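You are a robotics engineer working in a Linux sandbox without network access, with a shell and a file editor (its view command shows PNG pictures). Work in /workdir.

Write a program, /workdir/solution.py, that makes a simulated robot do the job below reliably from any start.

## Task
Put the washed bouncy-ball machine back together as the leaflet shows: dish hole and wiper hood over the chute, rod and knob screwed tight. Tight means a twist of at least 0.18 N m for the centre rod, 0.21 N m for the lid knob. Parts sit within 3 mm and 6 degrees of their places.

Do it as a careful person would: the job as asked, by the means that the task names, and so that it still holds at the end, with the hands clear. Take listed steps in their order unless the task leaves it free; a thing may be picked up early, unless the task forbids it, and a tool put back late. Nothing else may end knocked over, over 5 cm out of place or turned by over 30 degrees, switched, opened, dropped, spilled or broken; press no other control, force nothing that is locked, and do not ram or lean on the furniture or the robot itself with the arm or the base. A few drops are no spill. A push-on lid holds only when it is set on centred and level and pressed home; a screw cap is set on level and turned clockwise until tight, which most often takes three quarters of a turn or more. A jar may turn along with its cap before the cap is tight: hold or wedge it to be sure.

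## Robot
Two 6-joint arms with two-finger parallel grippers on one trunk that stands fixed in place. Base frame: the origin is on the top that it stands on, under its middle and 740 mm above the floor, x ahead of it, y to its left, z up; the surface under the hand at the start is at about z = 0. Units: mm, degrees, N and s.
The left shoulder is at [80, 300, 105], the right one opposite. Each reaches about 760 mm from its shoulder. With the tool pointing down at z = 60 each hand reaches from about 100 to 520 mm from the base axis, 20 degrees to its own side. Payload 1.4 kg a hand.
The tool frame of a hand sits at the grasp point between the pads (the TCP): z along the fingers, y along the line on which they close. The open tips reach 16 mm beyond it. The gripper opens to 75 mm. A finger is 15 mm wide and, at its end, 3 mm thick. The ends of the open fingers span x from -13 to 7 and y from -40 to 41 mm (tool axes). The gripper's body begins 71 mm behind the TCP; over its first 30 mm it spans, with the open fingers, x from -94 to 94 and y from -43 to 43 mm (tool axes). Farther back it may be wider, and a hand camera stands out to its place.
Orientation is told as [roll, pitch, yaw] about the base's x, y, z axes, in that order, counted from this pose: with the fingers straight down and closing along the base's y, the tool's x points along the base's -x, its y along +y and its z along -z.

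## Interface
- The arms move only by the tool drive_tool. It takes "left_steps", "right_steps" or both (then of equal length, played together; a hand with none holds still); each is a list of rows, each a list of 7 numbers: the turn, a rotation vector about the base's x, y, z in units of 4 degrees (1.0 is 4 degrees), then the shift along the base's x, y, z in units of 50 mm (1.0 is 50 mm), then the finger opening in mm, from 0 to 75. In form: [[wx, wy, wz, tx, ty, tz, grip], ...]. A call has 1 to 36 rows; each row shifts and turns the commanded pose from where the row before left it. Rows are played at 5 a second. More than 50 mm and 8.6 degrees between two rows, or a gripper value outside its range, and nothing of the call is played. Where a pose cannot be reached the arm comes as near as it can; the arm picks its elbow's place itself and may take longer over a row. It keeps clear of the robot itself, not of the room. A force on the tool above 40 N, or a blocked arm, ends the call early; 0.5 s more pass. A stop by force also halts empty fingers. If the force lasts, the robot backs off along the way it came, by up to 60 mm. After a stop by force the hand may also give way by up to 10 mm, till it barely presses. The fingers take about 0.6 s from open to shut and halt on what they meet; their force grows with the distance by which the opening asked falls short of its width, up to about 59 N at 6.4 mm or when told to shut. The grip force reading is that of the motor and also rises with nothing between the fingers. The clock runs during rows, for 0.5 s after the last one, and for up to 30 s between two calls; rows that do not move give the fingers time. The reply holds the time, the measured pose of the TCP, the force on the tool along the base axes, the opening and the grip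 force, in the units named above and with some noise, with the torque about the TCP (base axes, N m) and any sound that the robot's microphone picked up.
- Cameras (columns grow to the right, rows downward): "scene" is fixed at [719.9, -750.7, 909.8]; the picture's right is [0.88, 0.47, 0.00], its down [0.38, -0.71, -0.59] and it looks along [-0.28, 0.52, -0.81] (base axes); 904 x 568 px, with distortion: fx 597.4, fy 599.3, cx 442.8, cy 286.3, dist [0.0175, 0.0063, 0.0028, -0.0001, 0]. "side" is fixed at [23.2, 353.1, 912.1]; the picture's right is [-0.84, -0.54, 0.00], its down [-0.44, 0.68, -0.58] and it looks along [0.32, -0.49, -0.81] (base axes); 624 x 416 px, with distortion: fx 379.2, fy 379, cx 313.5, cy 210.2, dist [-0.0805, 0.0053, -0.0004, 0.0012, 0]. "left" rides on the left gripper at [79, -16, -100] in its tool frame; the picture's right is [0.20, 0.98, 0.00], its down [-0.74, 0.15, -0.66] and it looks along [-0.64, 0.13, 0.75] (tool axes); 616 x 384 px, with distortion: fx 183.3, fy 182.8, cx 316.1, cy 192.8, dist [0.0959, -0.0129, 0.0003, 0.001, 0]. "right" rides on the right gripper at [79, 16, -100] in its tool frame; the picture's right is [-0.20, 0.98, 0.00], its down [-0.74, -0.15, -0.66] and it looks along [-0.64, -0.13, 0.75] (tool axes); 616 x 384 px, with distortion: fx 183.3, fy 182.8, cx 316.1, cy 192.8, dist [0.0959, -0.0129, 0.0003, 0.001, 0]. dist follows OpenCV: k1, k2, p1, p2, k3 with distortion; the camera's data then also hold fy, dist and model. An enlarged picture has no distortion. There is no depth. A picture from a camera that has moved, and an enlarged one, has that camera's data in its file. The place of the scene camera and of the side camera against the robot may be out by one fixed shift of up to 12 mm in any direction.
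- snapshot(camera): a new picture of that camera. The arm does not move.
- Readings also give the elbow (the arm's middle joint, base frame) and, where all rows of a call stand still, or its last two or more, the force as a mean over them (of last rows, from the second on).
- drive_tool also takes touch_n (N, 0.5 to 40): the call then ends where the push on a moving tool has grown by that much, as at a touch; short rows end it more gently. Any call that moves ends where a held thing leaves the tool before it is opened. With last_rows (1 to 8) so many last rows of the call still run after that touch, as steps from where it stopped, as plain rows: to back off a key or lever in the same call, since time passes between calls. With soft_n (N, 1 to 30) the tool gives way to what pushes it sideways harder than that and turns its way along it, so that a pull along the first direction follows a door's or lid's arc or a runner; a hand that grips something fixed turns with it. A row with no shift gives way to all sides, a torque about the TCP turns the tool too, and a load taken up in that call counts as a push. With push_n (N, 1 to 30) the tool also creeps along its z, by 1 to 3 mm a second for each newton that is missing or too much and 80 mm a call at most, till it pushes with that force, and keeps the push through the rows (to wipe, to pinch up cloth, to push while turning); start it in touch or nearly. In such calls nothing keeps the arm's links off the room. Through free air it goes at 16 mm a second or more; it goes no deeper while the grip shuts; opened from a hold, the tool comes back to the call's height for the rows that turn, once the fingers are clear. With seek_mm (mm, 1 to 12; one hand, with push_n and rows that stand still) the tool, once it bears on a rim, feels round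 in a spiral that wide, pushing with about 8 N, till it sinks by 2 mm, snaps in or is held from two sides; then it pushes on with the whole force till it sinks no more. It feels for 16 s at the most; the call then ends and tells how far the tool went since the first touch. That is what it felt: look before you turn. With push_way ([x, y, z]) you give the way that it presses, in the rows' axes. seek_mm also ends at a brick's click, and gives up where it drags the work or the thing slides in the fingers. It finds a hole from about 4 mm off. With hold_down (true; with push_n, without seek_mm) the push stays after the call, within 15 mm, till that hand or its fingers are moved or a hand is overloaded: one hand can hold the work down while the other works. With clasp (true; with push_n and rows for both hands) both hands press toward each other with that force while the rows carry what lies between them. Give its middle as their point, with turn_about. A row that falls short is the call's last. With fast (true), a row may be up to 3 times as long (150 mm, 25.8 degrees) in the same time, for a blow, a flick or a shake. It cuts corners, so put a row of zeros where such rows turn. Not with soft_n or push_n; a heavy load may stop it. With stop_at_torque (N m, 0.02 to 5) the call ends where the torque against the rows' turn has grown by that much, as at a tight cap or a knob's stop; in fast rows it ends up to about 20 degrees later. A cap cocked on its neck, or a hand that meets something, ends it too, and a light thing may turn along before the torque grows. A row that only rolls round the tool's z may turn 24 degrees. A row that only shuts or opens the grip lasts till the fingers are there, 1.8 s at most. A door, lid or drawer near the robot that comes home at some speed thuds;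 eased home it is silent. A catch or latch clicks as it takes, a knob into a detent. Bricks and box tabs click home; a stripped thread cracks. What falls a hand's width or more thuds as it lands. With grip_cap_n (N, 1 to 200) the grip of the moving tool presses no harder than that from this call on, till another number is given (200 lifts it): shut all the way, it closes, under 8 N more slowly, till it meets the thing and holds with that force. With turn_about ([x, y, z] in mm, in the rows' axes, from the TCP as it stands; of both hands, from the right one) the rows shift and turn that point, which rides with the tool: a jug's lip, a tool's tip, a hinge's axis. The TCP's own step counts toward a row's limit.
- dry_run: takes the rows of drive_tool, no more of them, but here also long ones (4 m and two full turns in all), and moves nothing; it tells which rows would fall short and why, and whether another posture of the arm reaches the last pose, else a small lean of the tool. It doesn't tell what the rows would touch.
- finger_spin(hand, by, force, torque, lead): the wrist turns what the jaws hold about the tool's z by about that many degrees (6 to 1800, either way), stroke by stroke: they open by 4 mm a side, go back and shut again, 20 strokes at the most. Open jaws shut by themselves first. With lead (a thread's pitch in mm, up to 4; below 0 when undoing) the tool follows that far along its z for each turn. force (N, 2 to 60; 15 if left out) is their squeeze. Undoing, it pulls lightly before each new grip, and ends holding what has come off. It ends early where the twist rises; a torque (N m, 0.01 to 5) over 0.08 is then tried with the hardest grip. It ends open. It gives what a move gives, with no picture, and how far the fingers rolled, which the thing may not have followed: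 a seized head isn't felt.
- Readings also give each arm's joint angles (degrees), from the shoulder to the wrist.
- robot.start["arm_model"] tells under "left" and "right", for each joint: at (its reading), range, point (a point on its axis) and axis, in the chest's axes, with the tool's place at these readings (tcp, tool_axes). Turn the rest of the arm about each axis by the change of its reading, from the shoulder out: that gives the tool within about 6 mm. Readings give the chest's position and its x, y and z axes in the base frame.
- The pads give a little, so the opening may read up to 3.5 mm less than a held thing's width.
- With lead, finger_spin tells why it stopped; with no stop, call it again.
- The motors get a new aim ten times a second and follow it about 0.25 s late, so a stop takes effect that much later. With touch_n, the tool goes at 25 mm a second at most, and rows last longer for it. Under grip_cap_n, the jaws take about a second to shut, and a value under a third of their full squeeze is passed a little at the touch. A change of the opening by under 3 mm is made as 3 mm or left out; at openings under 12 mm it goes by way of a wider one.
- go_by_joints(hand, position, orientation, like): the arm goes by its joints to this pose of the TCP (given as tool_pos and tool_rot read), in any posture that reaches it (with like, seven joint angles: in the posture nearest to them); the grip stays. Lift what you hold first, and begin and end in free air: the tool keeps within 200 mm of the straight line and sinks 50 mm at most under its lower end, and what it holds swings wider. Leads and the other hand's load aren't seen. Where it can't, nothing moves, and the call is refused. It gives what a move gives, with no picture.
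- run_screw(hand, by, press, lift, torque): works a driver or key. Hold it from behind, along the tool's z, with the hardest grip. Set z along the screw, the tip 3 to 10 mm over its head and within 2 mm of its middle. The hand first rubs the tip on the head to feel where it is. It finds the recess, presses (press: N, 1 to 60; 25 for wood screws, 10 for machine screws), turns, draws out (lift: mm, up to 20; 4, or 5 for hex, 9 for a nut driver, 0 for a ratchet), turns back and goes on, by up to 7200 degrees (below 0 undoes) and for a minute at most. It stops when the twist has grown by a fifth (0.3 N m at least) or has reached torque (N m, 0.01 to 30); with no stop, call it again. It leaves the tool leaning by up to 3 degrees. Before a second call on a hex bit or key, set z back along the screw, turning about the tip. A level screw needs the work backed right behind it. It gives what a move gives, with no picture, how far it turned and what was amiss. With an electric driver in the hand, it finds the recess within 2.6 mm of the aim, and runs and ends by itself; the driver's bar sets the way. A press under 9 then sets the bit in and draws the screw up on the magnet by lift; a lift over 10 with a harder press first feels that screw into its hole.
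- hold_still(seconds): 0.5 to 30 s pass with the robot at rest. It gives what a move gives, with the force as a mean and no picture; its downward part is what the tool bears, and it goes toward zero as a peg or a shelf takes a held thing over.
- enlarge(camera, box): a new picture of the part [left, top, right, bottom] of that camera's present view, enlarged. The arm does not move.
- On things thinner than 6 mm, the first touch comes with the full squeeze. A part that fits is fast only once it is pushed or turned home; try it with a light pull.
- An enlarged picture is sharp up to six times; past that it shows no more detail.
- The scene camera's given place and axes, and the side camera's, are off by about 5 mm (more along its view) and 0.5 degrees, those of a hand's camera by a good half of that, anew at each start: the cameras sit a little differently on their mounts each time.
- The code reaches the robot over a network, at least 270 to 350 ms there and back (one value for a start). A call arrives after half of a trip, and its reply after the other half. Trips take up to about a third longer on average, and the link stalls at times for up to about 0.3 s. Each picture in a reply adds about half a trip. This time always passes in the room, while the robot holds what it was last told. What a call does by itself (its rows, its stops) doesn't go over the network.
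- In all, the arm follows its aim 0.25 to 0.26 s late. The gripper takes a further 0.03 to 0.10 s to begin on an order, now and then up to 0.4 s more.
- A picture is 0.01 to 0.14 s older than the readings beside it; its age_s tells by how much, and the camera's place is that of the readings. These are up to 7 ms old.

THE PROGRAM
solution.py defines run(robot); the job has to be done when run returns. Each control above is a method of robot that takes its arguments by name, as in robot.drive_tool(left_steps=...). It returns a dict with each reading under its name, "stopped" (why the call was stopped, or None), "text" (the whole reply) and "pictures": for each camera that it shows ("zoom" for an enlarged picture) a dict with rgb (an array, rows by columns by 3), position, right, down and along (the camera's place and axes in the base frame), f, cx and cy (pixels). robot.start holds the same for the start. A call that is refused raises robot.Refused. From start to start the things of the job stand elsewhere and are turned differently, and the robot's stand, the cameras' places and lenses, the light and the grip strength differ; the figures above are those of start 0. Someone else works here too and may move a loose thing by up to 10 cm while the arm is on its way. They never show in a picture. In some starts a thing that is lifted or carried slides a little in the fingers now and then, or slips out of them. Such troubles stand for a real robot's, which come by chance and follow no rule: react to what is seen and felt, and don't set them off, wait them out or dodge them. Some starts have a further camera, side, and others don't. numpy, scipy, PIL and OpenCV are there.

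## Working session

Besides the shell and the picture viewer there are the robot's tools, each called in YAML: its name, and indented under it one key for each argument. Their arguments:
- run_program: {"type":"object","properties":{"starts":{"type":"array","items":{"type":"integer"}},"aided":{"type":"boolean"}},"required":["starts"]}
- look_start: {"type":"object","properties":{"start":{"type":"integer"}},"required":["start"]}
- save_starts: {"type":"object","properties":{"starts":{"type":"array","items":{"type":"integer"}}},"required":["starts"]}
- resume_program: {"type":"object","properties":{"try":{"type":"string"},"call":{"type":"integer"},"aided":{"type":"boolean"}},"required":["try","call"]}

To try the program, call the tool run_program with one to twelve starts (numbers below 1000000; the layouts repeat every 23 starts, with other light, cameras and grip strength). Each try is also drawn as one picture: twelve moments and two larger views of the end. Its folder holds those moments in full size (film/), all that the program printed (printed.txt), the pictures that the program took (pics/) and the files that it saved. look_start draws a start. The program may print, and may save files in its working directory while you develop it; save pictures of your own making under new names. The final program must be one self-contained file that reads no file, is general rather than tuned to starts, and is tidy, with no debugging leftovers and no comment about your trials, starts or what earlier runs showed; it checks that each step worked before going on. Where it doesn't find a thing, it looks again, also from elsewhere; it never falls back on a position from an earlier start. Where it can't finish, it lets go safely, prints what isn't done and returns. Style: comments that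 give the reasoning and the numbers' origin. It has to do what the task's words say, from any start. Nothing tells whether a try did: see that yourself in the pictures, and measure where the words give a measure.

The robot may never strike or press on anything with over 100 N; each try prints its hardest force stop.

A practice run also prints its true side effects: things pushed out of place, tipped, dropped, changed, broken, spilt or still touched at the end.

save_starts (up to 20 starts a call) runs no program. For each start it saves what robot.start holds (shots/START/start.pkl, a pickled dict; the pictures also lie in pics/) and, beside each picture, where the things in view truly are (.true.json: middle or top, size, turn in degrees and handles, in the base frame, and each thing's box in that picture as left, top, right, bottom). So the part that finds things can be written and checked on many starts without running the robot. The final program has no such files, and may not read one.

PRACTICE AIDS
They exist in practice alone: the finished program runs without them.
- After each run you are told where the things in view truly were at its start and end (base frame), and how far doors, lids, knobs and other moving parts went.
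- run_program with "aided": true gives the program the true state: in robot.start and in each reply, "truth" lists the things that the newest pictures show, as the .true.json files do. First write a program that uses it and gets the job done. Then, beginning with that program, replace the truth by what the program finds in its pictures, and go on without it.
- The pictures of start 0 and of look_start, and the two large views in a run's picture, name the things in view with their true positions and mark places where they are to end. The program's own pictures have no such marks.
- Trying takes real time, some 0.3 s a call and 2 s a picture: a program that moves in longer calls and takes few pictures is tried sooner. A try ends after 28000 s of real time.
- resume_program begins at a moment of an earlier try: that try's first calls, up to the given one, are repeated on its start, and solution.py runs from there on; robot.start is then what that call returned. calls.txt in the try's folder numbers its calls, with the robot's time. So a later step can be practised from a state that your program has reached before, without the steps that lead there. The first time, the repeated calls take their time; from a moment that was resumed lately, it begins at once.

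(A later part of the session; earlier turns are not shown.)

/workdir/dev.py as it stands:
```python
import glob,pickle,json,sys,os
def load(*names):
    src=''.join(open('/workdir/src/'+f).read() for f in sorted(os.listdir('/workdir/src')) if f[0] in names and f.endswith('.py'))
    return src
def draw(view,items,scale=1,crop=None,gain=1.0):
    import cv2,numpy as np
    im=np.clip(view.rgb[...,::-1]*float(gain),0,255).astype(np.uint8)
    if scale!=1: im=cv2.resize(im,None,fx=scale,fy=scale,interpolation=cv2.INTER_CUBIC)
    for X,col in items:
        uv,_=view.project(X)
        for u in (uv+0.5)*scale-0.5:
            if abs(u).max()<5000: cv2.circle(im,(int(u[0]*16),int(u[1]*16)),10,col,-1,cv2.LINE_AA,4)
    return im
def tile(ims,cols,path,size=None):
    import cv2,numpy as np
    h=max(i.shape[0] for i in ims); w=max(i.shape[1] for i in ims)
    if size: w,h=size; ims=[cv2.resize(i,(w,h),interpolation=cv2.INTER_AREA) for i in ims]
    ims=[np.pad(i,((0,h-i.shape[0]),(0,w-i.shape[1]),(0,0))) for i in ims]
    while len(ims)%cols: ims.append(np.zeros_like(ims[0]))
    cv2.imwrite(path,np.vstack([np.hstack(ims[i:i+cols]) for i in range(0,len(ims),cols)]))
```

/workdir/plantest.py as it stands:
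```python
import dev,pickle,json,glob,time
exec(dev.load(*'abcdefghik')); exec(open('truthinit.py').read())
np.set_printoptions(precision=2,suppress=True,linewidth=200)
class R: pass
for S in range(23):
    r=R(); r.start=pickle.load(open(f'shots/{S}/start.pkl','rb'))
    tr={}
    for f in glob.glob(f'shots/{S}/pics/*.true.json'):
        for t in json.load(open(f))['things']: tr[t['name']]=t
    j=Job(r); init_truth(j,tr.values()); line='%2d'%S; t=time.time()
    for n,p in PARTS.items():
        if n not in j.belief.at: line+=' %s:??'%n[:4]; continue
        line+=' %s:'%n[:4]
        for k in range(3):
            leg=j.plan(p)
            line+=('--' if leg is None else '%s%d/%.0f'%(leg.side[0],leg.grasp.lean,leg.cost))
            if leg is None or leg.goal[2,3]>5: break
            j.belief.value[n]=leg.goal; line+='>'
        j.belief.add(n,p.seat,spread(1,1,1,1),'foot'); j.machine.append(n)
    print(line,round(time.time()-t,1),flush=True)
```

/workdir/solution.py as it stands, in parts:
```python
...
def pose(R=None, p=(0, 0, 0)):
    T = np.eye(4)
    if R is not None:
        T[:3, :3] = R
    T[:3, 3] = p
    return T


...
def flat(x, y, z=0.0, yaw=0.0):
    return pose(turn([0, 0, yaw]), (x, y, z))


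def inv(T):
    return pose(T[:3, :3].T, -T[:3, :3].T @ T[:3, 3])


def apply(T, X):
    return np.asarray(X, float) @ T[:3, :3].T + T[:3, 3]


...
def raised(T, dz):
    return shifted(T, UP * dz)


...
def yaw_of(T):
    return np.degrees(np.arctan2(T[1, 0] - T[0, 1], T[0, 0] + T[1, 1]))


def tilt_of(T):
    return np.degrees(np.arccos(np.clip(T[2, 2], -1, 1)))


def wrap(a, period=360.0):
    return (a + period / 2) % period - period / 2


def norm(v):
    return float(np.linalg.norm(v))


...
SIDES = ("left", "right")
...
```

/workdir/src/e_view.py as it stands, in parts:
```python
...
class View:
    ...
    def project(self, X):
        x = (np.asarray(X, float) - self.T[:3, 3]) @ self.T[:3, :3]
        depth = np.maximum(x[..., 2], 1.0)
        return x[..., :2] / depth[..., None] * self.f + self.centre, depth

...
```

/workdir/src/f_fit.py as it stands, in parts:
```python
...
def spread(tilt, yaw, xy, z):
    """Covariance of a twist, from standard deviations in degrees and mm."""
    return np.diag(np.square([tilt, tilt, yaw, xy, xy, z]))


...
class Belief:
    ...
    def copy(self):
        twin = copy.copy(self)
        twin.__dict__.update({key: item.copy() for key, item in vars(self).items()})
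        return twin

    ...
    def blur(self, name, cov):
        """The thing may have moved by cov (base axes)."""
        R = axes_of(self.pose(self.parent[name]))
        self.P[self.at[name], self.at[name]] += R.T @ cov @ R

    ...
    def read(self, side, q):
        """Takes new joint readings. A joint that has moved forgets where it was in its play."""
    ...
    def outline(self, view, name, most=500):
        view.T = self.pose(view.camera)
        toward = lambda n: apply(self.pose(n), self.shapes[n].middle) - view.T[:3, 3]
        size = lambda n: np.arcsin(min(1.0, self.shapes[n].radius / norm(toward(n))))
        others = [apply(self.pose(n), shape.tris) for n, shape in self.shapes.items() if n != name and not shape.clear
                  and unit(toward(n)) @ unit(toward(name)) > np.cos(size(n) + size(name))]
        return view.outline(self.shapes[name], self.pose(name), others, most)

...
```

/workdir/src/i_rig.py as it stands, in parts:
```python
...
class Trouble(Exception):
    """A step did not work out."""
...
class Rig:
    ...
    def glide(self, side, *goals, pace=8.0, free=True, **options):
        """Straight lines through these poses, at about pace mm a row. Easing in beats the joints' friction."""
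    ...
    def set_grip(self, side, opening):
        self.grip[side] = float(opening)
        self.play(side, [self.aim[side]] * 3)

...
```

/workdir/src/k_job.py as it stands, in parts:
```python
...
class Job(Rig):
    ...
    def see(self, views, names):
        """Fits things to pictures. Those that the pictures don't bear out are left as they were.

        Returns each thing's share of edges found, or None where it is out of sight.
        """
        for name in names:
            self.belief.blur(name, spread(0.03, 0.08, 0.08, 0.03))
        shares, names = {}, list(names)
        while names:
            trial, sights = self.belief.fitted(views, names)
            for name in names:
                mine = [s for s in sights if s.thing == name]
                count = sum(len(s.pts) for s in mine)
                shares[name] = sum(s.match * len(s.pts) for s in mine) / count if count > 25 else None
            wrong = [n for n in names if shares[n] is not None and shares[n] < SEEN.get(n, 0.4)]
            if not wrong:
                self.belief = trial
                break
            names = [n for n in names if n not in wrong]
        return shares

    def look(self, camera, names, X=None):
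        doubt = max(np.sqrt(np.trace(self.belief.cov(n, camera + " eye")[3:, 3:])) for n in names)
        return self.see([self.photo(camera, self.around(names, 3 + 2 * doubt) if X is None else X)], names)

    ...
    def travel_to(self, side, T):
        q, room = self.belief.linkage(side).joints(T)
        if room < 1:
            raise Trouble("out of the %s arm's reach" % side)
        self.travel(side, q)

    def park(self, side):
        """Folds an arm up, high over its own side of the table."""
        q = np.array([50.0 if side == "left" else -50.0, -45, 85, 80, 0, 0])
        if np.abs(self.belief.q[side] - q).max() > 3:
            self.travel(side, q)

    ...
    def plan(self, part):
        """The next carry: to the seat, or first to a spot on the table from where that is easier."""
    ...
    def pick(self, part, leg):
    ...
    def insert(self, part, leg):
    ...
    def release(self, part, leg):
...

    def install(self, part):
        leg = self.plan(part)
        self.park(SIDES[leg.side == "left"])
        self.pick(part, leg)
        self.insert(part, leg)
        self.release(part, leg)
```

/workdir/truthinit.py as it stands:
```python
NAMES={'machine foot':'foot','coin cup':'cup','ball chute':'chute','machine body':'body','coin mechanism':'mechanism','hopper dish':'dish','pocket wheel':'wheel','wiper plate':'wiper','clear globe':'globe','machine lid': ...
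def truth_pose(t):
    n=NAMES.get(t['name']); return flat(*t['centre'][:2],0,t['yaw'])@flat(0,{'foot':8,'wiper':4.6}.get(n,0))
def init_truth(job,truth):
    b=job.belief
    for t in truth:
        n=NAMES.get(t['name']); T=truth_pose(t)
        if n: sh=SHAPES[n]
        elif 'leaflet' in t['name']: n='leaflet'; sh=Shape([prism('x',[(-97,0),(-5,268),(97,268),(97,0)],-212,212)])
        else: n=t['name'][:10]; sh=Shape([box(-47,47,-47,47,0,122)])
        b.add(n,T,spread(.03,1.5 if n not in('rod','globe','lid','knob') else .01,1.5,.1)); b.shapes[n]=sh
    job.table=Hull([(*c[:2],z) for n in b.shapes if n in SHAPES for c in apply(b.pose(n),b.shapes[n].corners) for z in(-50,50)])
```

View /workdir/start0/pics/000_scene.png

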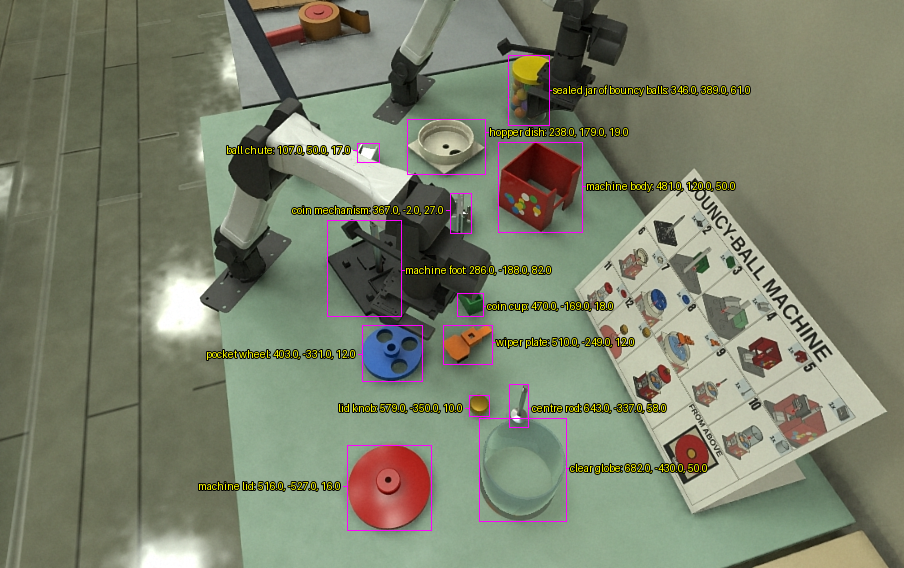

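```bash
cd /workdir; ls runs; head -20 runs/009*/calls.txt; cat runs/009*/printed.txt | head -30; ls runs/009*/; python3 plantest.py 2>&1 | cut -c1-220
```

```text
003_start18
004_start10
004_start14
004_start19
004_start22
005_start13
005_start16
005_start17
005_start5
005_start8
006_start0
007_start1
007_start10
007_start19
007_start21
008_start0
009_start23
009_start46
==> runs/009_start23/calls.txt <==
1 2.0 s drive_tool
2 4.8 s drive_tool
3 6.5 s drive_tool
4 8.2 s drive_tool
5 9.8 s drive_tool
6 11.4 s drive_tool
7 13.0 s drive_tool
8 15.0 s drive_tool
9 16.6 s drive_tool
10 18.3 s drive_tool
11 21.4 s drive_tool
12 24.4 s drive_tool
13 27.4 s drive_tool
14 30.4 s drive_tool
15 33.4 s drive_tool
16 36.4 s drive_tool
17 39.4 s drive_tool
18 42.5 s drive_tool
19 46.3 s drive_tool
20 50.2 s drive_tool

==> runs/009_start46/calls.txt <==
1 2.0 s drive_tool
2 4.9 s drive_tool
3 6.5 s drive_tool
4 8.1 s drive_tool
5 9.8 s drive_tool
6 11.4 s drive_tool
7 13.0 s drive_tool
8 14.6 s drive_tool
9 16.3 s drive_tool
10 17.9 s drive_tool
11 20.9 s drive_tool
12 24.0 s drive_tool
13 27.0 s drive_tool
14 30.1 s drive_tool
15 33.1 s drive_tool
16 36.1 s drive_tool
17 39.2 s drive_tool
18 42.2 s drive_tool
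19 46.0 s drive_tool
20 49.9 s drive_tool
runs/009_start23/:
calls.txt
film
film.png
o.pkl
pics
printed.txt
solution.py

runs/009_start46/:
calls.txt
film
film.png
o.pkl
pics
printed.txt
solution.py
 0 cup:r10/0>r-10/1 chut:r40/1 body:r60/2>r60/2 mech:l20/0>r30/1 dish:l10/0>r30/1 whee:r30/1 wipe:r50/3 rod:r50/2 glob:r50/5 lid:r50/2 knob:r50/2 3.2
 1 cup:r50/2 chut:r40/2>l40/1 body:l40/1>l50/2 mech:l30/1 dish:l0/0>l30/1 whee:l30/1 wipe:r20/2 rod:l40/1 glob:r50/3 lid:r50/2 knob:l50/2 1.2
 2 cup:-- chut:l50/3 body:l50/2 mech:l20/1 dish:l10/0>l30/1 whee:r30/1 wipe:r0/0>r40/2 rod:r40/1 glob:r50/3 lid:r50/2 knob:r50/2 1.4
 3 cup:l50/2 chut:l0/0>l0/4 body:l60/2 mech:l0/2>l50/2 dish:l30/1 whee:l10/0>l30/1 wipe:r10/0>l30/2 rod:l50/2 glob:r20/0>l50/3 lid:l50/2 knob:l50/2 3.0
 4 cup:r40/3 chut:-- body:l20/0>r50/2 mech:r20/1 dish:r30/1 whee:r30/1 wipe:r20/3 rod:r40/1 glob:r50/3 lid:r50/2 knob:r50/2 0.7
 5 cup:r-10/4 chut:l40/1 body:l60/2 mech:r30/1 dish:r30/1 whee:r30/1 wipe:r40/2 rod:r40/1 glob:r50/3 lid:r50/2 knob:r50/2 0.4
 6 cup:l-10/4 chut:l40/1 body:l20/0>l50/2 mech:r30/1 dish:l30/1 whee:r0/0>l30/1 wipe:l50/3 rod:r40/1 glob:r20/0>l50/3 lid:r50/2 knob:r50/2 1.6
 7 cup:l-20/2 chut:l-10/1 body:-- mech:r20/1>l20/0 dish:l30/1 whee:l30/1 wipe:l30/3 rod:l40/1 glob:l50/4 lid:l50/2 knob:l50/2 0.9
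 8 cup:r-10/4 chut:l50/2>r-10/1 body:l20/0>l50/2 mech:l20/1>r30/1 dish:l40/2 whee:r30/1 wipe:-- rod:r40/1 glob:r50/3 lid:r50/2 knob:r50/2 1.6
 9 cup:l0/0>r-30/4 chut:r40/1 body:l50/2 mech:r40/1 dish:l40/1 whee:l30/1 wipe:r0/0>l30/2 rod:l50/2 glob:r20/0>l50/3 lid:r50/2 knob:r50/2 1.6
10 cup:-- chut:r40/3 body:l60/3 mech:r30/1>l30/1 dish:l30/1 whee:r0/0>r30/1 wipe:r30/3 rod:r40/1 glob:r50/3 lid:r50/2 knob:l50/2 1.9
11 cup:r-10/1 chut:r30/2 body:l40/1>r40/1 mech:r30/1 dish:r30/1 whee:r30/1 wipe:r40/4>l50/3 rod:r40/1 glob:r50/3 lid:r50/2 knob:r50/2 0.8
12 cup:-- chut:l0/0>l40/1 body:r40/1 mech:l10/0>r30/1 dish:l40/4 whee:r-20/4 wipe:r10/0>r30/2 rod:r40/1 glob:r50/3 lid:r50/2 knob:r50/2 2.3
13 cup:l-30/6 chut:l10/0>l-10/1 body:l20/0>l60/3 mech:-- dish:l30/3 whee:l40/1 wipe:l0/0>l40/2 rod:l50/2 glob:-- lid:l50/3 knob:l50/3 1.8
14 cup:l40/2 chut:-- body:l40/1 mech:l40/3 dish:l0/0>r40/1 whee:l30/1 wipe:l30/4 rod:r40/1 glob:-- lid:r50/2 knob:l50/2 1.7
15 cup:r-10/3 chut:r0/3 body:l30/2>r50/2 mech:r20/1 dish:r30/1 whee:r30/1 wipe:-- rod:r40/1 glob:-- lid:r50/2 knob:r50/2 0.9
16 cup:l-20/1 chut:r50/3>r0/4 body:l50/2 mech:l40/1 dish:l40/1 whee:r0/0>l30/1 wipe:r30/2 rod:r40/1 glob:r50/3 lid:r50/2 knob:r50/2 1.6
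17 cup:-- chut:l30/1>l30/2 body:l20/0>r60/2 mech:l0/1>l30/1 dish:l30/1 whee:r30/1 wipe:r40/5 rod:r40/1 glob:r50/3 lid:r50/2 knob:l50/2 2.0
18 cup:r-10/2 chut:r-10/1>r40/1 body:r50/2>r40/1 mech:l50/2 dish:r40/2 whee:r30/1 wipe:r30/2 rod:r40/1 glob:r50/4 lid:r50/2 knob:r50/2 0.7
19 cup:-- chut:r10/0>r0/2 body:l30/1>r40/1 mech:l50/2 dish:l0/0>r30/1 whee:r30/3 wipe:r20/3 rod:r40/1 glob:r50/3 lid:r50/2 knob:r50/2 1.5
20 cup:l50/2 chut:l30/1>r-10/2 body:l40/1 mech:l40/1 dish:l30/1 whee:r0/0>r30/1 wipe:r30/3 rod:r40/1 glob:r50/3 lid:r50/2 knob:r50/2 1.3
21 cup:r10/0>r-10/1 chut:-- body:l20/0>l50/2 mech:l30/1>r20/0 dish:l30/1 whee:r30/1 wipe:r40/3 rod:r40/1 glob:r50/3 lid:r50/2 knob:r50/2 3.4
22 cup:l-10/3 chut:l40/2 body:l30/1>l40/1 mech:l30/1>r40/1 dish:l30/4 whee:l30/1 wipe:r20/0>l30/2 rod:l50/2 glob:l50/3 lid:l50/2 knob:l50/2 1.1
```

```bash
cd /workdir; cat > dbg.py <<'EOF'
# ---- debugging wrapper (never part of the final program)
import pickle, time, traceback, os
np.set_printoptions(precision=2, suppress=True, linewidth=200)
LOG = open('log.txt', 'w')
def log(*a):
    print(*a, file=LOG, flush=True)
class Spy:
    def __init__(self, robot, n=0):
        self._r, self.n, self.truth, self.start, self.t = robot, n, {}, robot.start, 0
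        self.Refused = robot.Refused
        self._note(robot.start)
    def _note(self, r):
        for t in r.get('truth', []): self.truth[NAMES.get(t['name'], t['name'])] = dict(t, n=self.n)
        self.t = r.get('t', self.t)
    def __getattr__(self, k):
        f = getattr(self._r, k)
        def g(**kw):
            r = f(**kw); self.n += 1; self._note(r)
            if k != 'enlarge':
                s = 'left' if 'left_steps' in kw or kw.get('hand') == 'left' else 'right'
                log('  #%d t%.0f %s %s rows=%d %s pos' % (self.n, self.t, k, s[0], len(kw.get(s + '_steps', ())), {a: b for a, b in kw.items() if 'steps' not in a} or ''),
                    r.get(s + '_tool_pos'), 'F', r.get(s + '_force'), 'M', r.get(s + '_wrist_torque'), 'w', r.get(s + '_width'), r.get('stopped') or '', r.get('sound') or '')
                if r.get('stopped') or 'icrophone' in r['text'] or 'sound' in r['text']: log('     TEXT', ' | '.join(l for l in r['text'].split('\n') if not l.startswith(('left_', 'right_', 'chest', 't:', 'truth')))[:400])
            return r
        return g
def true_err(job, n):
    t = job.robot.truth.get(n)
    if t is None or t['n'] != job.robot.n or n not in SHAPES: return ''
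    T = job.belief.pose(n); c = apply(T, SHAPES[n].middle)
    return 'err%s yaw%.1f tilt%.1f/%.1f' % (np.round(c - t['centre'], 1), wrap(yaw_of(T) - t['yaw'], 360 / PARTS[n].fold if n in PARTS else 360), tilt_of(T), t.get('tilt', 0))
def true_seat(job, n):
    t, f = job.robot.truth.get(n), job.robot.truth.get('foot')
    if t is None or f is None: return ''
    F = truth_pose(f); S = F @ PARTS[n].seat
    d = F[:3, :3].T @ (np.array(t['centre']) - apply(S, SHAPES[n].middle))
    return 'TRUE seat miss %s yaw %.1f tilt %.1f (#%d)' % (np.round(d, 1), wrap(t['yaw'] - f['yaw'], 360 / PARTS[n].fold), t.get('tilt', 0), t['n'])
SAVE = dict(pics=True, views=False)
_see = Job.see
def see(self, views, names, *a, **k):
    before = self.belief.copy(); t0 = time.process_time()
    if SAVE['views']:
        os.makedirs('v', exist_ok=True)
        pickle.dump((before, [dict(vars(v), smooth=None) for v in views], names, self.robot.truth), open('v/%04d.pkl' % self.robot.n, 'wb'))
    out = _see(self, views, names, *a, **k)
    log(' see #%d %s %.1fs' % (self.robot.n, [v.camera[:-4] for v in views], time.process_time() - t0),
        '; '.join('%s %s %s' % (n, None if s is None else '%.2f' % s, true_err(self, n) if i < 2 else '') for i, (n, s) in enumerate(out.items())))
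    if SAVE['pics']:
        os.makedirs('o', exist_ok=True)
        for i, v in enumerate(views):
            im = np.clip(v.rgb[..., ::-1] * 1.0, 0, 255).astype(np.uint8); raw = im.copy()
            for b, col in ((before, (0, 0, 255)), (self.belief, (0, 255, 255))):
                for n in names:
                    pts, _ = b.outline(v, n, 300)
                    for u in v.project(apply(b.pose(n), pts))[0]:
                        cv2.circle(im, (int(u[0] * 16), int(u[1] * 16)), 9, col, -1, cv2.LINE_AA, 4)
            cv2.imwrite('o/%04d_%d.jpg' % (self.robot.n, i), im, [1, 85])
    return out
Job.see = see
def traced(name):
    f = getattr(Job, name)
    def g(self, *a, **k):
        log('>> %s #%d' % (name, self.robot.n), *[getattr(x, 'name', None) or (x if isinstance(x, str) else '') for x in a])
        r = f(self, *a, **k)
        if isinstance(r, Leg): log('   leg', r.side, 'lean', r.grasp.lean, 'low', r.grasp.low, 'cost %.1f' % r.cost, 'goal', r.goal[:3, 3])
        elif r is not None: log('<< %s' % name, r)
        if name in ('insert', 'release', 'screw'): log('  ', true_seat(self, a[0].name))
        return r
    setattr(Job, name, g)
for _n in ('plan', 'pick', 'insert', 'release', 'put_down', 'park', 'screw', 'survey', 'find', 'check'):
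    if hasattr(Job, _n): traced(_n)
def save_state(job, tag):
    keep = {k: v for k, v in vars(job).items() if k != 'robot'}
    b = keep['belief'] = job.belief.copy()
    b.shapes = {n: (None if n in SHAPES else s) for n, s in b.shapes.items()}
    pickle.dump((job.robot.n, job.robot.truth, dumb(keep)), open('state_%s.pkl' % tag, 'wb'))
    log('== state %s at call %d' % (tag, job.robot.n))
class _P(pickle.Pickler):
    def reducer_override(self, o):
        if type(o).__name__ in ('Belief', 'Shape', 'Hull', 'Lathe', 'Leg', 'Grasp', 'View'): return (dict, ({'__cls': type(o).__name__, **vars(o)},))
        return NotImplemented
def dumb(o):
    import io
    f = io.BytesIO(); _P(f).dump(o); return f.getvalue()
def undumb(o):
    if isinstance(o, dict):
        d = {k: undumb(v) for k, v in o.items()}
        if '__cls' in d:
            x = object.__new__(globals()[d.pop('__cls')]); x.__dict__.update(d); return x
        return d
    if isinstance(o, list): return [undumb(v) for v in o]
    if isinstance(o, tuple): return tuple(undumb(v) for v in o)
    return o
def load_state(robot, path):
    n, truth, keep = pickle.load(open(path, 'rb'))
    job = object.__new__(Job); job.__dict__.update(undumb(pickle.loads(keep)))
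    job.belief.shapes = {n: SHAPES.get(n, s) for n, s in job.belief.shapes.items()}
    if robot is not None:
        job.robot = Spy(robot, n); job.robot.truth = {**truth, **job.robot.truth}
    return job
EOF
sed -i "s/pickle.dump((before, \[dict(vars(v), smooth=None) for v in views\], names, self.robot.truth), open('v\/%04d.pkl' % self.robot.n, 'wb'))/b = before.copy(); b.shapes = {n: (None if n in SHAPES else s) for n, s in b.shapes.items()}\n        open('v\/%04d.pkl' % self.robot.n, 'wb').write(dumb((b, [dict(vars(v), smooth=None) for v in views], names, self.robot.truth)))/" dbg.py
python3 - <<'EOF'
import re
s=open('/workdir/src/k_job.py').read()
s=s[:s.index("    def install(self, part):")]
s+='''    def put_down(self, part, leg):
        name, side = part.name, leg.side
        tool = lambda h: raised(leg.goal, h) @ leg.put @ inv(self.belief.value[name])
        self.travel_to(side, tool(60))
        self.glide(side, tool(60), tool(14))
        self.glide(side, tool(-9), pace=3, free=False)
        self.set_grip(side, leg.grasp.wide)
        self.load = None
        T = self.belief.pose(name)
        self.belief.add(name, flat(*T[:2, 3], 0, yaw_of(T)), spread(0.03, 3, 5, 0.1))
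        self.glide(side, raised(self.belief.pose(side), 60))
        self.look(side, [name])

    def install(self, part):
        for _ in range(3):
            leg = self.plan(part)
            if leg is None:
                raise Trouble("no grasp reaches both the %s and its seat" % part.name)
            self.park(SIDES[leg.side == "left"])
            self.pick(part, leg)
            if leg.goal[2, 3] > 5:
                self.insert(part, leg)
                self.release(part, leg)
                return
            self.put_down(part, leg)
'''
open('/workdir/src/k_job.py','w').write(s)
EOF
cat > prog_aided.py <<'EOF'

def run(robot):
    spy = Spy(robot)
    SAVE['views'] = True
    job = Job(spy)
    init_truth(job, robot.start['truth'])
    try:
        for side in SIDES:
            job.look(side, [side])
        for name, part in PARTS.items():
            if name == 'rod': break
            job.install(part)
            save_state(job, name)
    except Exception:
        log(traceback.format_exc()); print('ERR', traceback.format_exc()[-200:])
EOF
cat > mk.py <<'EOF'
import sys,dev
src=dev.load(*'abcdefghijklmnop')
if len(sys.argv)>1: src+=open('/workdir/truthinit.py').read()+open('/workdir/dbg.py').read()+open(sys.argv[1]).read()
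compile(src,'solution.py','exec')
open('/workdir/solution.py','w').write(src)
print(len(src.split('\n')),'lines')
EOF
python3 mk.py prog_aided.py
```

```text
1480 lines
```

run_program:
  starts: [5,11]
  aided: true

```text
start 5: the program ran to its end; ended at 1 s after 1 calls; force stops 0; side effects: none; picture: runs/010_start5/film.png
truly, at the start (base frame, mm): machine foot middle [298.0, -83.0, 82.0], turned -179.0 degrees; coin cup middle [180.0, -179.0, 18.0], turned -22.0 degrees; ball chute middle [437.0, 145.0, 17.0], turned -107.0 degrees; machine body middle [601.0, -53.0, 50.0], turned -131.0 degrees; coin mechanism middle [449.0, -106.0, 27.0], turned -130.0 degrees; hopper dish middle [182.0, 123.0, 19.0], turned 180.0 degrees; pocket wheel middle [222.0, -358.0, 12.0], turned -154.0 degrees; wiper plate middle [441.0, -219.0, 12.0], turned 159.0 degrees; clear globe middle [333.0, -604.0, 50.0], turned -156.0 degrees; machine lid middle [83.0, -545.0, 16.0], turned 23.0 degrees; centre rod middle [482.0, -415.0, 58.0], turned -52.0 degrees; lid knob middle [505.0, -354.0, 10.0], turned 169.0 degrees; sealed jar of bouncy balls middle [670.0, 180.0, 61.0], turned -90.0 degrees; ball machine leaflet middle [657.0, -487.0, 133.0], turned -91.0 degrees; red tape gun middle [229.0, 654.0, 29.0], turned 10.0 degrees
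truly, at the end (base frame, mm): machine foot middle [298.0, -83.0, 82.0], turned -179.0 degrees; coin cup middle [180.0, -179.0, 18.0], turned -22.0 degrees; ball chute middle [437.0, 145.0, 17.0], turned -107.0 degrees; machine body middle [601.0, -53.0, 50.0], turned -131.0 degrees; coin mechanism middle [449.0, -106.0, 27.0], turned -130.0 degrees; hopper dish middle [182.0, 123.0, 19.0], turned 180.0 degrees; pocket wheel middle [222.0, -358.0, 12.0], turned -154.0 degrees; wiper plate middle [441.0, -219.0, 12.0], turned 159.0 degrees; clear globe middle [333.0, -604.0, 50.0], turned -156.0 degrees; machine lid middle [83.0, -545.0, 16.0], turned 23.0 degrees; centre rod middle [482.0, -415.0, 58.0], turned -52.0 degrees; lid knob middle [505.0, -354.0, 10.0], turned 169.0 degrees; sealed jar of bouncy balls middle [670.0, 180.0, 61.0], turned -90.0 degrees; ball machine leaflet middle [657.0, -487.0, 133.0], turned -91.0 degrees; red tape gun middle [229.0, 654.0, 29.0], turned 10.0 degrees
ERR 
    ~~~~~~~~~~~~~~~~^^^^^^^^^^^^^^^^^^^^^^^^^^^^^^^^^^^^^^
  File "solution.py", line 618, in blur
    self.P[self.at[name], self.at[name]] += R.T @ cov @ R
           ~~~~~~~^^^^^^
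KeyError: 'left'

start 11: the program ran to its end; ended at 1 s after 1 calls; force stops 0; side effects: none; picture: runs/010_start11/film.png
truly, at the start (base frame, mm): machine foot middle [312.0, -179.0, 82.0], turned 20.0 degrees; coin cup middle [139.0, -109.0, 18.0], turned 62.0 degrees; ball chute middle [336.0, 70.0, 17.0], turned 14.0 degrees; machine body middle [490.0, 75.0, 50.0], turned -130.0 degrees; coin mechanism middle [529.0, -101.0, 27.0], turned 2.0 degrees; hopper dish middle [154.0, 110.0, 19.0], turned 61.0 degrees; pocket wheel middle [258.0, -413.0, 12.0], turned -96.0 degrees; wiper plate middle [457.0, -612.0, 12.0], turned 83.0 degrees; clear globe middle [329.0, -643.0, 50.0], turned -6.0 degrees; machine lid middle [147.0, -572.0, 16.0], turned 88.0 degrees; centre rod middle [461.0, -492.0, 58.0], turned -110.0 degrees; lid knob middle [387.0, -356.0, 10.0], turned -178.0 degrees; sealed jar of bouncy balls middle [670.0, 180.0, 61.0], turned -90.0 degrees; ball machine leaflet middle [657.0, -502.0, 133.0], turned -90.0 degrees; red tape gun middle [229.0, 654.0, 29.0], turned 10.0 degrees
truly, at the end (base frame, mm): machine foot middle [312.0, -179.0, 82.0], turned 20.0 degrees; coin cup middle [139.0, -109.0, 18.0], turned 62.0 degrees; ball chute middle [336.0, 70.0, 17.0], turned 14.0 degrees; machine body middle [490.0, 75.0, 50.0], turned -130.0 degrees; coin mechanism middle [529.0, -101.0, 27.0], turned 2.0 degrees; hopper dish middle [154.0, 110.0, 19.0], turned 61.0 degrees; pocket wheel middle [258.0, -413.0, 12.0], turned -96.0 degrees; wiper plate middle [457.0, -612.0, 12.0], turned 83.0 degrees; clear globe middle [329.0, -643.0, 50.0], turned -6.0 degrees; machine lid middle [147.0, -572.0, 16.0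], turned 88.0 degrees; centre rod middle [461.0, -492.0, 58.0], turned -110.0 degrees; lid knob middle [387.0, -356.0, 10.0], turned -178.0 degrees; sealed jar of bouncy balls middle [670.0, 180.0, 61.0], turned -90.0 degrees; ball machine leaflet middle [657.0, -502.0, 133.0], turned -90.0 degrees; red tape gun middle [229.0, 654.0, 29.0], turned 10.0 degrees
ERR 
    ~~~~~~~~~~~~~~~~^^^^^^^^^^^^^^^^^^^^^^^^^^^^^^^^^^^^^^
  File "solution.py", line 618, in blur
    self.P[self.at[name], self.at[name]] += R.T @ cov @ R
           ~~~~~~~^^^^^^
KeyError: 'left'
```

```bash
cd /workdir; python3 - <<'EOF'
s=open('/workdir/src/k_job.py').read()
s=s.replace("""        for name in names:
            self.belief.blur(name, spread(0.03, 0.08, 0.08, 0.03))
""","""        for name in set(names) - set(SIDES):
            self.belief.blur(name, spread(0.03, 0.08, 0.08, 0.03))
""")
open('/workdir/src/k_job.py','w').write(s)
EOF
cat > mock.py <<'EOF'
"""Crash test: python3 mock.py START  -- runs solution.py against a perfect blind robot."""
import sys,os,pickle,json,glob,numpy as np
os.makedirs('/tmp/mock',exist_ok=True); os.chdir('/tmp/mock')
G={'__name__':'solution'}; exec(compile(open('/workdir/solution.py').read(),'solution.py','exec'),G)
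S=int(sys.argv[1])
class Robot:
    class Refused(Exception): pass
    def __init__(s):
        s.start=pickle.load(open(f'/workdir/shots/{S}/start.pkl','rb')); tr={}
        for f in glob.glob(f'/workdir/shots/{S}/pics/*.true.json'):
            for t in json.load(open(f))['things']: tr[t['name']]=t
        s.start['truth']=list(tr.values()); s.r={k:v for k,v in s.start.items() if k not in('pictures','truth')}; s.r.update(stopped=None,text='')
        s.T={x:G['tool_of'](x,s.r) for x in G['SIDES']}
        s.told={c:G['View'](c,p).told for c,p in s.start['pictures'].items()}
        s.m={x:G['inv'](s.T[x])@s.told[x] for x in G['SIDES']}
    def drive_tool(s,**k):
        for x in G['SIDES']:
            rows=k.get(x+'_steps')
            if not rows: continue
            assert len(rows)<=36
            for r in rows:
                d=np.array(r[:6])*[4,4,4,50,50,50]
                assert np.linalg.norm(d[:3])<8.6 and np.linalg.norm(d[3:])<50,d
                s.T[x]=G['twisted'](s.T[x],d,s.T[x][:3,3]+k.get('turn_about',0))
            s.r[x+'_tool_pos']=list(s.T[x][:3,3].round(1)); s.r[x+'_tool_rot']=list(G['Rotation'].from_matrix(s.T[x][:3,:3]@G['TOOL_DOWN']).as_euler('xyz',degrees=True).round(1))
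            s.r[x+'_width']=rows[-1][6] or G['HELD'][0]; s.r['t']+=len(rows)/5+.8
        return dict(s.r)
    def hold_still(s,**k): return dict(s.r)
    def enlarge(s,camera,box):
        p=s.start['pictures'][camera]; T=s.T[camera]@s.m[camera] if camera in s.m else s.told[camera]
        h,w=p['rgb'].shape[:2]; z=w/(box[2]-box[0]); assert box[2]>box[0] and box[3]>box[1] and box[0]>=0 and box[2]<=w and box[3]<=h,box
        return {'pictures':{'zoom':dict(rgb=np.full((h,w,3),128,np.uint8),f=p['f']*z,cx=(p['cx']-box[0])*z,cy=(p['cy']-box[1])*z,position=T[:3,3],right=T[:3,0],down=T[:3,1],along=T[:3,2])},'text':''}
G['HELD']=[0]
_pick=G['Job'].pick
def pick(self,part,leg,*a,**k):
    G['HELD'][0]=leg.grasp.width-1; return _pick(self,part,leg,*a,**k)
G['Job'].pick=pick
G['SAVE']['pics']=False
G['SEEN'].update({n:-1 for n in [*G['SHAPES'],'left','right']})
G['run'](Robot())
EOF
python3 mk.py prog_aided.py; time python3 mock.py 5; tail -30 /tmp/mock/log.txt
```

```text
1480 lines
>> park #128 left
>> pick #128 wiper 
  #129 t275 drive_tool r rows=36  pos [np.float64(430.1), np.float64(-222.2), np.float64(111.3)] F [0.1, 0.3, -0.4] M [0.01, 0.02, 0.01] w 44  
  #130 t276 drive_tool r rows=5  pos [np.float64(437.3), np.float64(-228.7), np.float64(87.8)] F [0.1, 0.3, -0.4] M [0.01, 0.02, 0.01] w 44  
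 see #131 ['right'] 0.1s wiper 0.00 
  #132 t280 drive_tool r rows=12  pos [np.float64(437.3), np.float64(-228.7), np.float64(47.7)] F [0.1, 0.3, -0.4] M [0.01, 0.02, 0.01] w 44  
 see #133 ['right'] 0.1s wiper 0.00 
  #134 t282 drive_tool r rows=7  pos [np.float64(437.3), np.float64(-228.7), np.float64(27.8)] F [0.1, 0.3, -0.4] M [0.01, 0.02, 0.01] w 44  
 see #135 ['right'] 0.1s wiper 0.00 
  #136 t283 drive_tool r rows=3  pos [np.float64(437.3), np.float64(-228.7), np.float64(27.8)] F [0.1, 0.3, -0.4] M [0.01, 0.02, 0.01] w 25  
  #137 t286 drive_tool r rows=10  pos [np.float64(437.3), np.float64(-228.7), np.float64(82.8)] F [0.1, 0.3, -0.4] M [0.01, 0.02, 0.01] w 25  
 see #138 ['right'] 0.1s wiper 0.00 
>> insert #138 wiper 
  #139 t291 drive_tool r rows=23  pos [np.float64(298.2), np.float64(-96.8), np.float64(207.7)] F [0.1, 0.3, -0.4] M [0.01, 0.02, 0.01] w 25  
 see #140 ['right'] 0.5s wiper 0.00 ; foot 0.00 ; cup None ; chute None ; body None ; mechanism None ; dish 0.00 ; wheel 0.00 
  #141 t294 drive_tool r rows=10  pos [np.float64(298.2), np.float64(-96.8), np.float64(185.8)] F [0.1, 0.3, -0.4] M [0.01, 0.02, 0.01] w 25  
 see #142 ['right'] 0.6s wiper 0.00 ; foot None ; cup None ; chute None ; body None ; mechanism None ; dish 0.00 ; wheel 0.00 
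  #143 t297 drive_tool r rows=9  pos [np.float64(298.2), np.float64(-96.8), np.float64(172.7)] F [0.1, 0.3, -0.4] M [0.01, 0.02, 0.01] w 25  
 see #144 ['right'] 0.6s wiper 0.00 ; foot None ; cup None ; chute None ; body None ; mechanism None ; dish 0.00 ; wheel 0.00 
  #145 t300 drive_tool r rows=10  pos [np.float64(298.2), np.float64(-96.8), np.float64(151.7)] F [0.1, 0.3, -0.4] M [0.01, 0.02, 0.01] w 25  
 see #146 ['right'] 0.6s wiper 0.00 ; foot None ; cup None ; chute None ; body 0.00 ; mechanism None ; dish 0.00 ; wheel 0.00 
<< insert [-0.   -0.   -0.    0.    0.   -6.01]
   TRUE seat miss [-140.6  135.1 -129.5] yaw -22.0 tilt 0.0 (#0)
>> release #146 wiper 
  #147 t301 drive_tool r rows=4  pos [np.float64(298.2), np.float64(-96.8), np.float64(151.7)] F [0.1, 0.3, -0.4] M [0.01, 0.02, 0.01] w 25  
  #148 t303 drive_tool r rows=3  pos [np.float64(298.2), np.float64(-96.8), np.float64(151.7)] F [0.1, 0.3, -0.4] M [0.01, 0.02, 0.01] w 33.0  
  #149 t306 drive_tool r rows=11  pos [np.float64(298.2), np.float64(-96.8), np.float64(196.7)] F [0.1, 0.3, -0.4] M [0.01, 0.02, 0.01] w 33.0  
 see #150 ['right'] 0.5s foot 0.00 ; cup None ; chute None ; body None ; mechanism None ; dish 0.00 ; wheel 0.00 ; wiper 0.00 
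   TRUE seat miss [-140.6  135.1 -129.5] yaw -22.0 tilt 0.0 (#0)
== state wiper at call 150
real	0m20.141s
user	0m24.569s
sys	0m0.456s
```

run_program:
  starts: [5,11]
  aided: true

```text
start 5: the program ran to its end; ended at 284 s after 125 calls; force stops 0; side effects: bm hopper is still touched; picture: runs/011_start5/film.png
truly, at the start (base frame, mm): machine foot middle [298.0, -83.0, 82.0], turned -179.0 degrees; coin cup middle [180.0, -179.0, 18.0], turned -22.0 degrees; ball chute middle [437.0, 145.0, 17.0], turned -107.0 degrees; machine body middle [601.0, -53.0, 50.0], turned -131.0 degrees; coin mechanism middle [449.0, -106.0, 27.0], turned -130.0 degrees; hopper dish middle [182.0, 123.0, 19.0], turned 180.0 degrees; pocket wheel middle [222.0, -358.0, 12.0], turned -154.0 degrees; wiper plate middle [441.0, -219.0, 12.0], turned 159.0 degrees; clear globe middle [333.0, -604.0, 50.0], turned -156.0 degrees; machine lid middle [83.0, -545.0, 16.0], turned 23.0 degrees; centre rod middle [482.0, -415.0, 58.0], turned -52.0 degrees; lid knob middle [505.0, -354.0, 10.0], turned 169.0 degrees; sealed jar of bouncy balls middle [670.0, 180.0, 61.0], turned -90.0 degrees; ball machine leaflet middle [657.0, -487.0, 133.0], turned -91.0 degrees; red tape gun middle [229.0, 654.0, 29.0], turned 10.0 degrees
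truly, at the end (base frame, mm): machine foot middle [298.0, -83.0, 82.0], turned -179.0 degrees; coin cup middle [298.0, -120.0, 30.0], turned -179.0 degrees; ball chute middle [297.0, -45.0, 29.0], turned -179.0 degrees; machine body middle [298.0, -91.0, 62.0], turned -179.0 degrees; coin mechanism middle [297.0, -35.0, 83.0], turned -179.0 degrees; hopper dish middle [182.0, 121.0, 19.0], turned 180.0 degrees; pocket wheel middle [222.0, -358.0, 12.0], turned -154.0 degrees; wiper plate middle [441.0, -219.0, 12.0], turned 159.0 degrees; clear globe middle [333.0, -604.0, 50.0], turned -156.0 degrees; machine lid middle [83.0, -545.0, 16.0], turned 23.0 degrees; centre rod middle [482.0, -415.0, 58.0], turned -52.0 degrees; lid knob middle [505.0, -354.0, 10.0], turned 169.0 degrees
ERR ~~~~~~~~^^^^^^^^^^^
  File "solution.py", line 1428, in g
    r = f(self, *a, **k)
  File "solution.py", line 1288, in pick
    raise Trouble("missed the " + name)
<run_path>.Trouble: missed the dish

start 11: the program ran to its end; ended at 329 s after 139 calls; force stops 0; side effects: bm mech is still touched; picture: runs/011_start11/film.png
truly, at the start (base frame, mm): machine foot middle [312.0, -179.0, 82.0], turned 20.0 degrees; coin cup middle [139.0, -109.0, 18.0], turned 62.0 degrees; ball chute middle [336.0, 70.0, 17.0], turned 14.0 degrees; machine body middle [490.0, 75.0, 50.0], turned -130.0 degrees; coin mechanism middle [529.0, -101.0, 27.0], turned 2.0 degrees; hopper dish middle [154.0, 110.0, 19.0], turned 61.0 degrees; pocket wheel middle [258.0, -413.0, 12.0], turned -96.0 degrees; wiper plate middle [457.0, -612.0, 12.0], turned 83.0 degrees; clear globe middle [329.0, -643.0, 50.0], turned -6.0 degrees; machine lid middle [147.0, -572.0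, 16.0], turned 88.0 degrees; centre rod middle [461.0, -492.0, 58.0], turned -110.0 degrees; lid knob middle [387.0, -356.0, 10.0], turned -178.0 degrees; sealed jar of bouncy balls middle [670.0, 180.0, 61.0], turned -90.0 degrees; ball machine leaflet middle [657.0, -502.0, 133.0], turned -90.0 degrees; red tape gun middle [229.0, 654.0, 29.0], turned 10.0 degrees
truly, at the end (base frame, mm): machine foot middle [312.0, -179.0, 82.0], turned 20.0 degrees; coin cup middle [300.0, -147.0, 32.0], turned -160.0 degrees; ball chute middle [306.0, -216.0, 40.0], turned 13.0 degrees; machine body middle [322.0, -183.0, 75.0], turned 21.0 degrees; coin mechanism middle [341.0, -218.0, 76.0], turned 13.0 degrees; hopper dish middle [154.0, 110.0, 19.0], turned 61.0 degrees; pocket wheel middle [258.0, -413.0, 12.0], turned -96.0 degrees; wiper plate middle [457.0, -612.0, 12.0], turned 83.0 degrees; clear globe middle [329.0, -643.0, 50.0], turned -6.0 degrees; machine lid middle [147.0, -572.0, 16.0], turned 88.0 degrees; centre rod middle [461.0, -492.0, 58.0], turned -110.0 degrees; lid knob middle [387.0, -356.0, 10.0], turned -178.0 degrees; ball machine leaflet middle [657.0, -502.0, 133.0], turned -90.0 degrees; red tape gun middle [229.0, 654.0, 29.0], turned 10.0 degrees
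ERR o
    self.travel(side, q)
    ~~~~~~~~~~~^^^^^^^^^
  File "solution.py", line 1199, in travel
    raise Trouble("no free way for the %s arm" % side)
<run_path>.Trouble: no free way for the right arm
```

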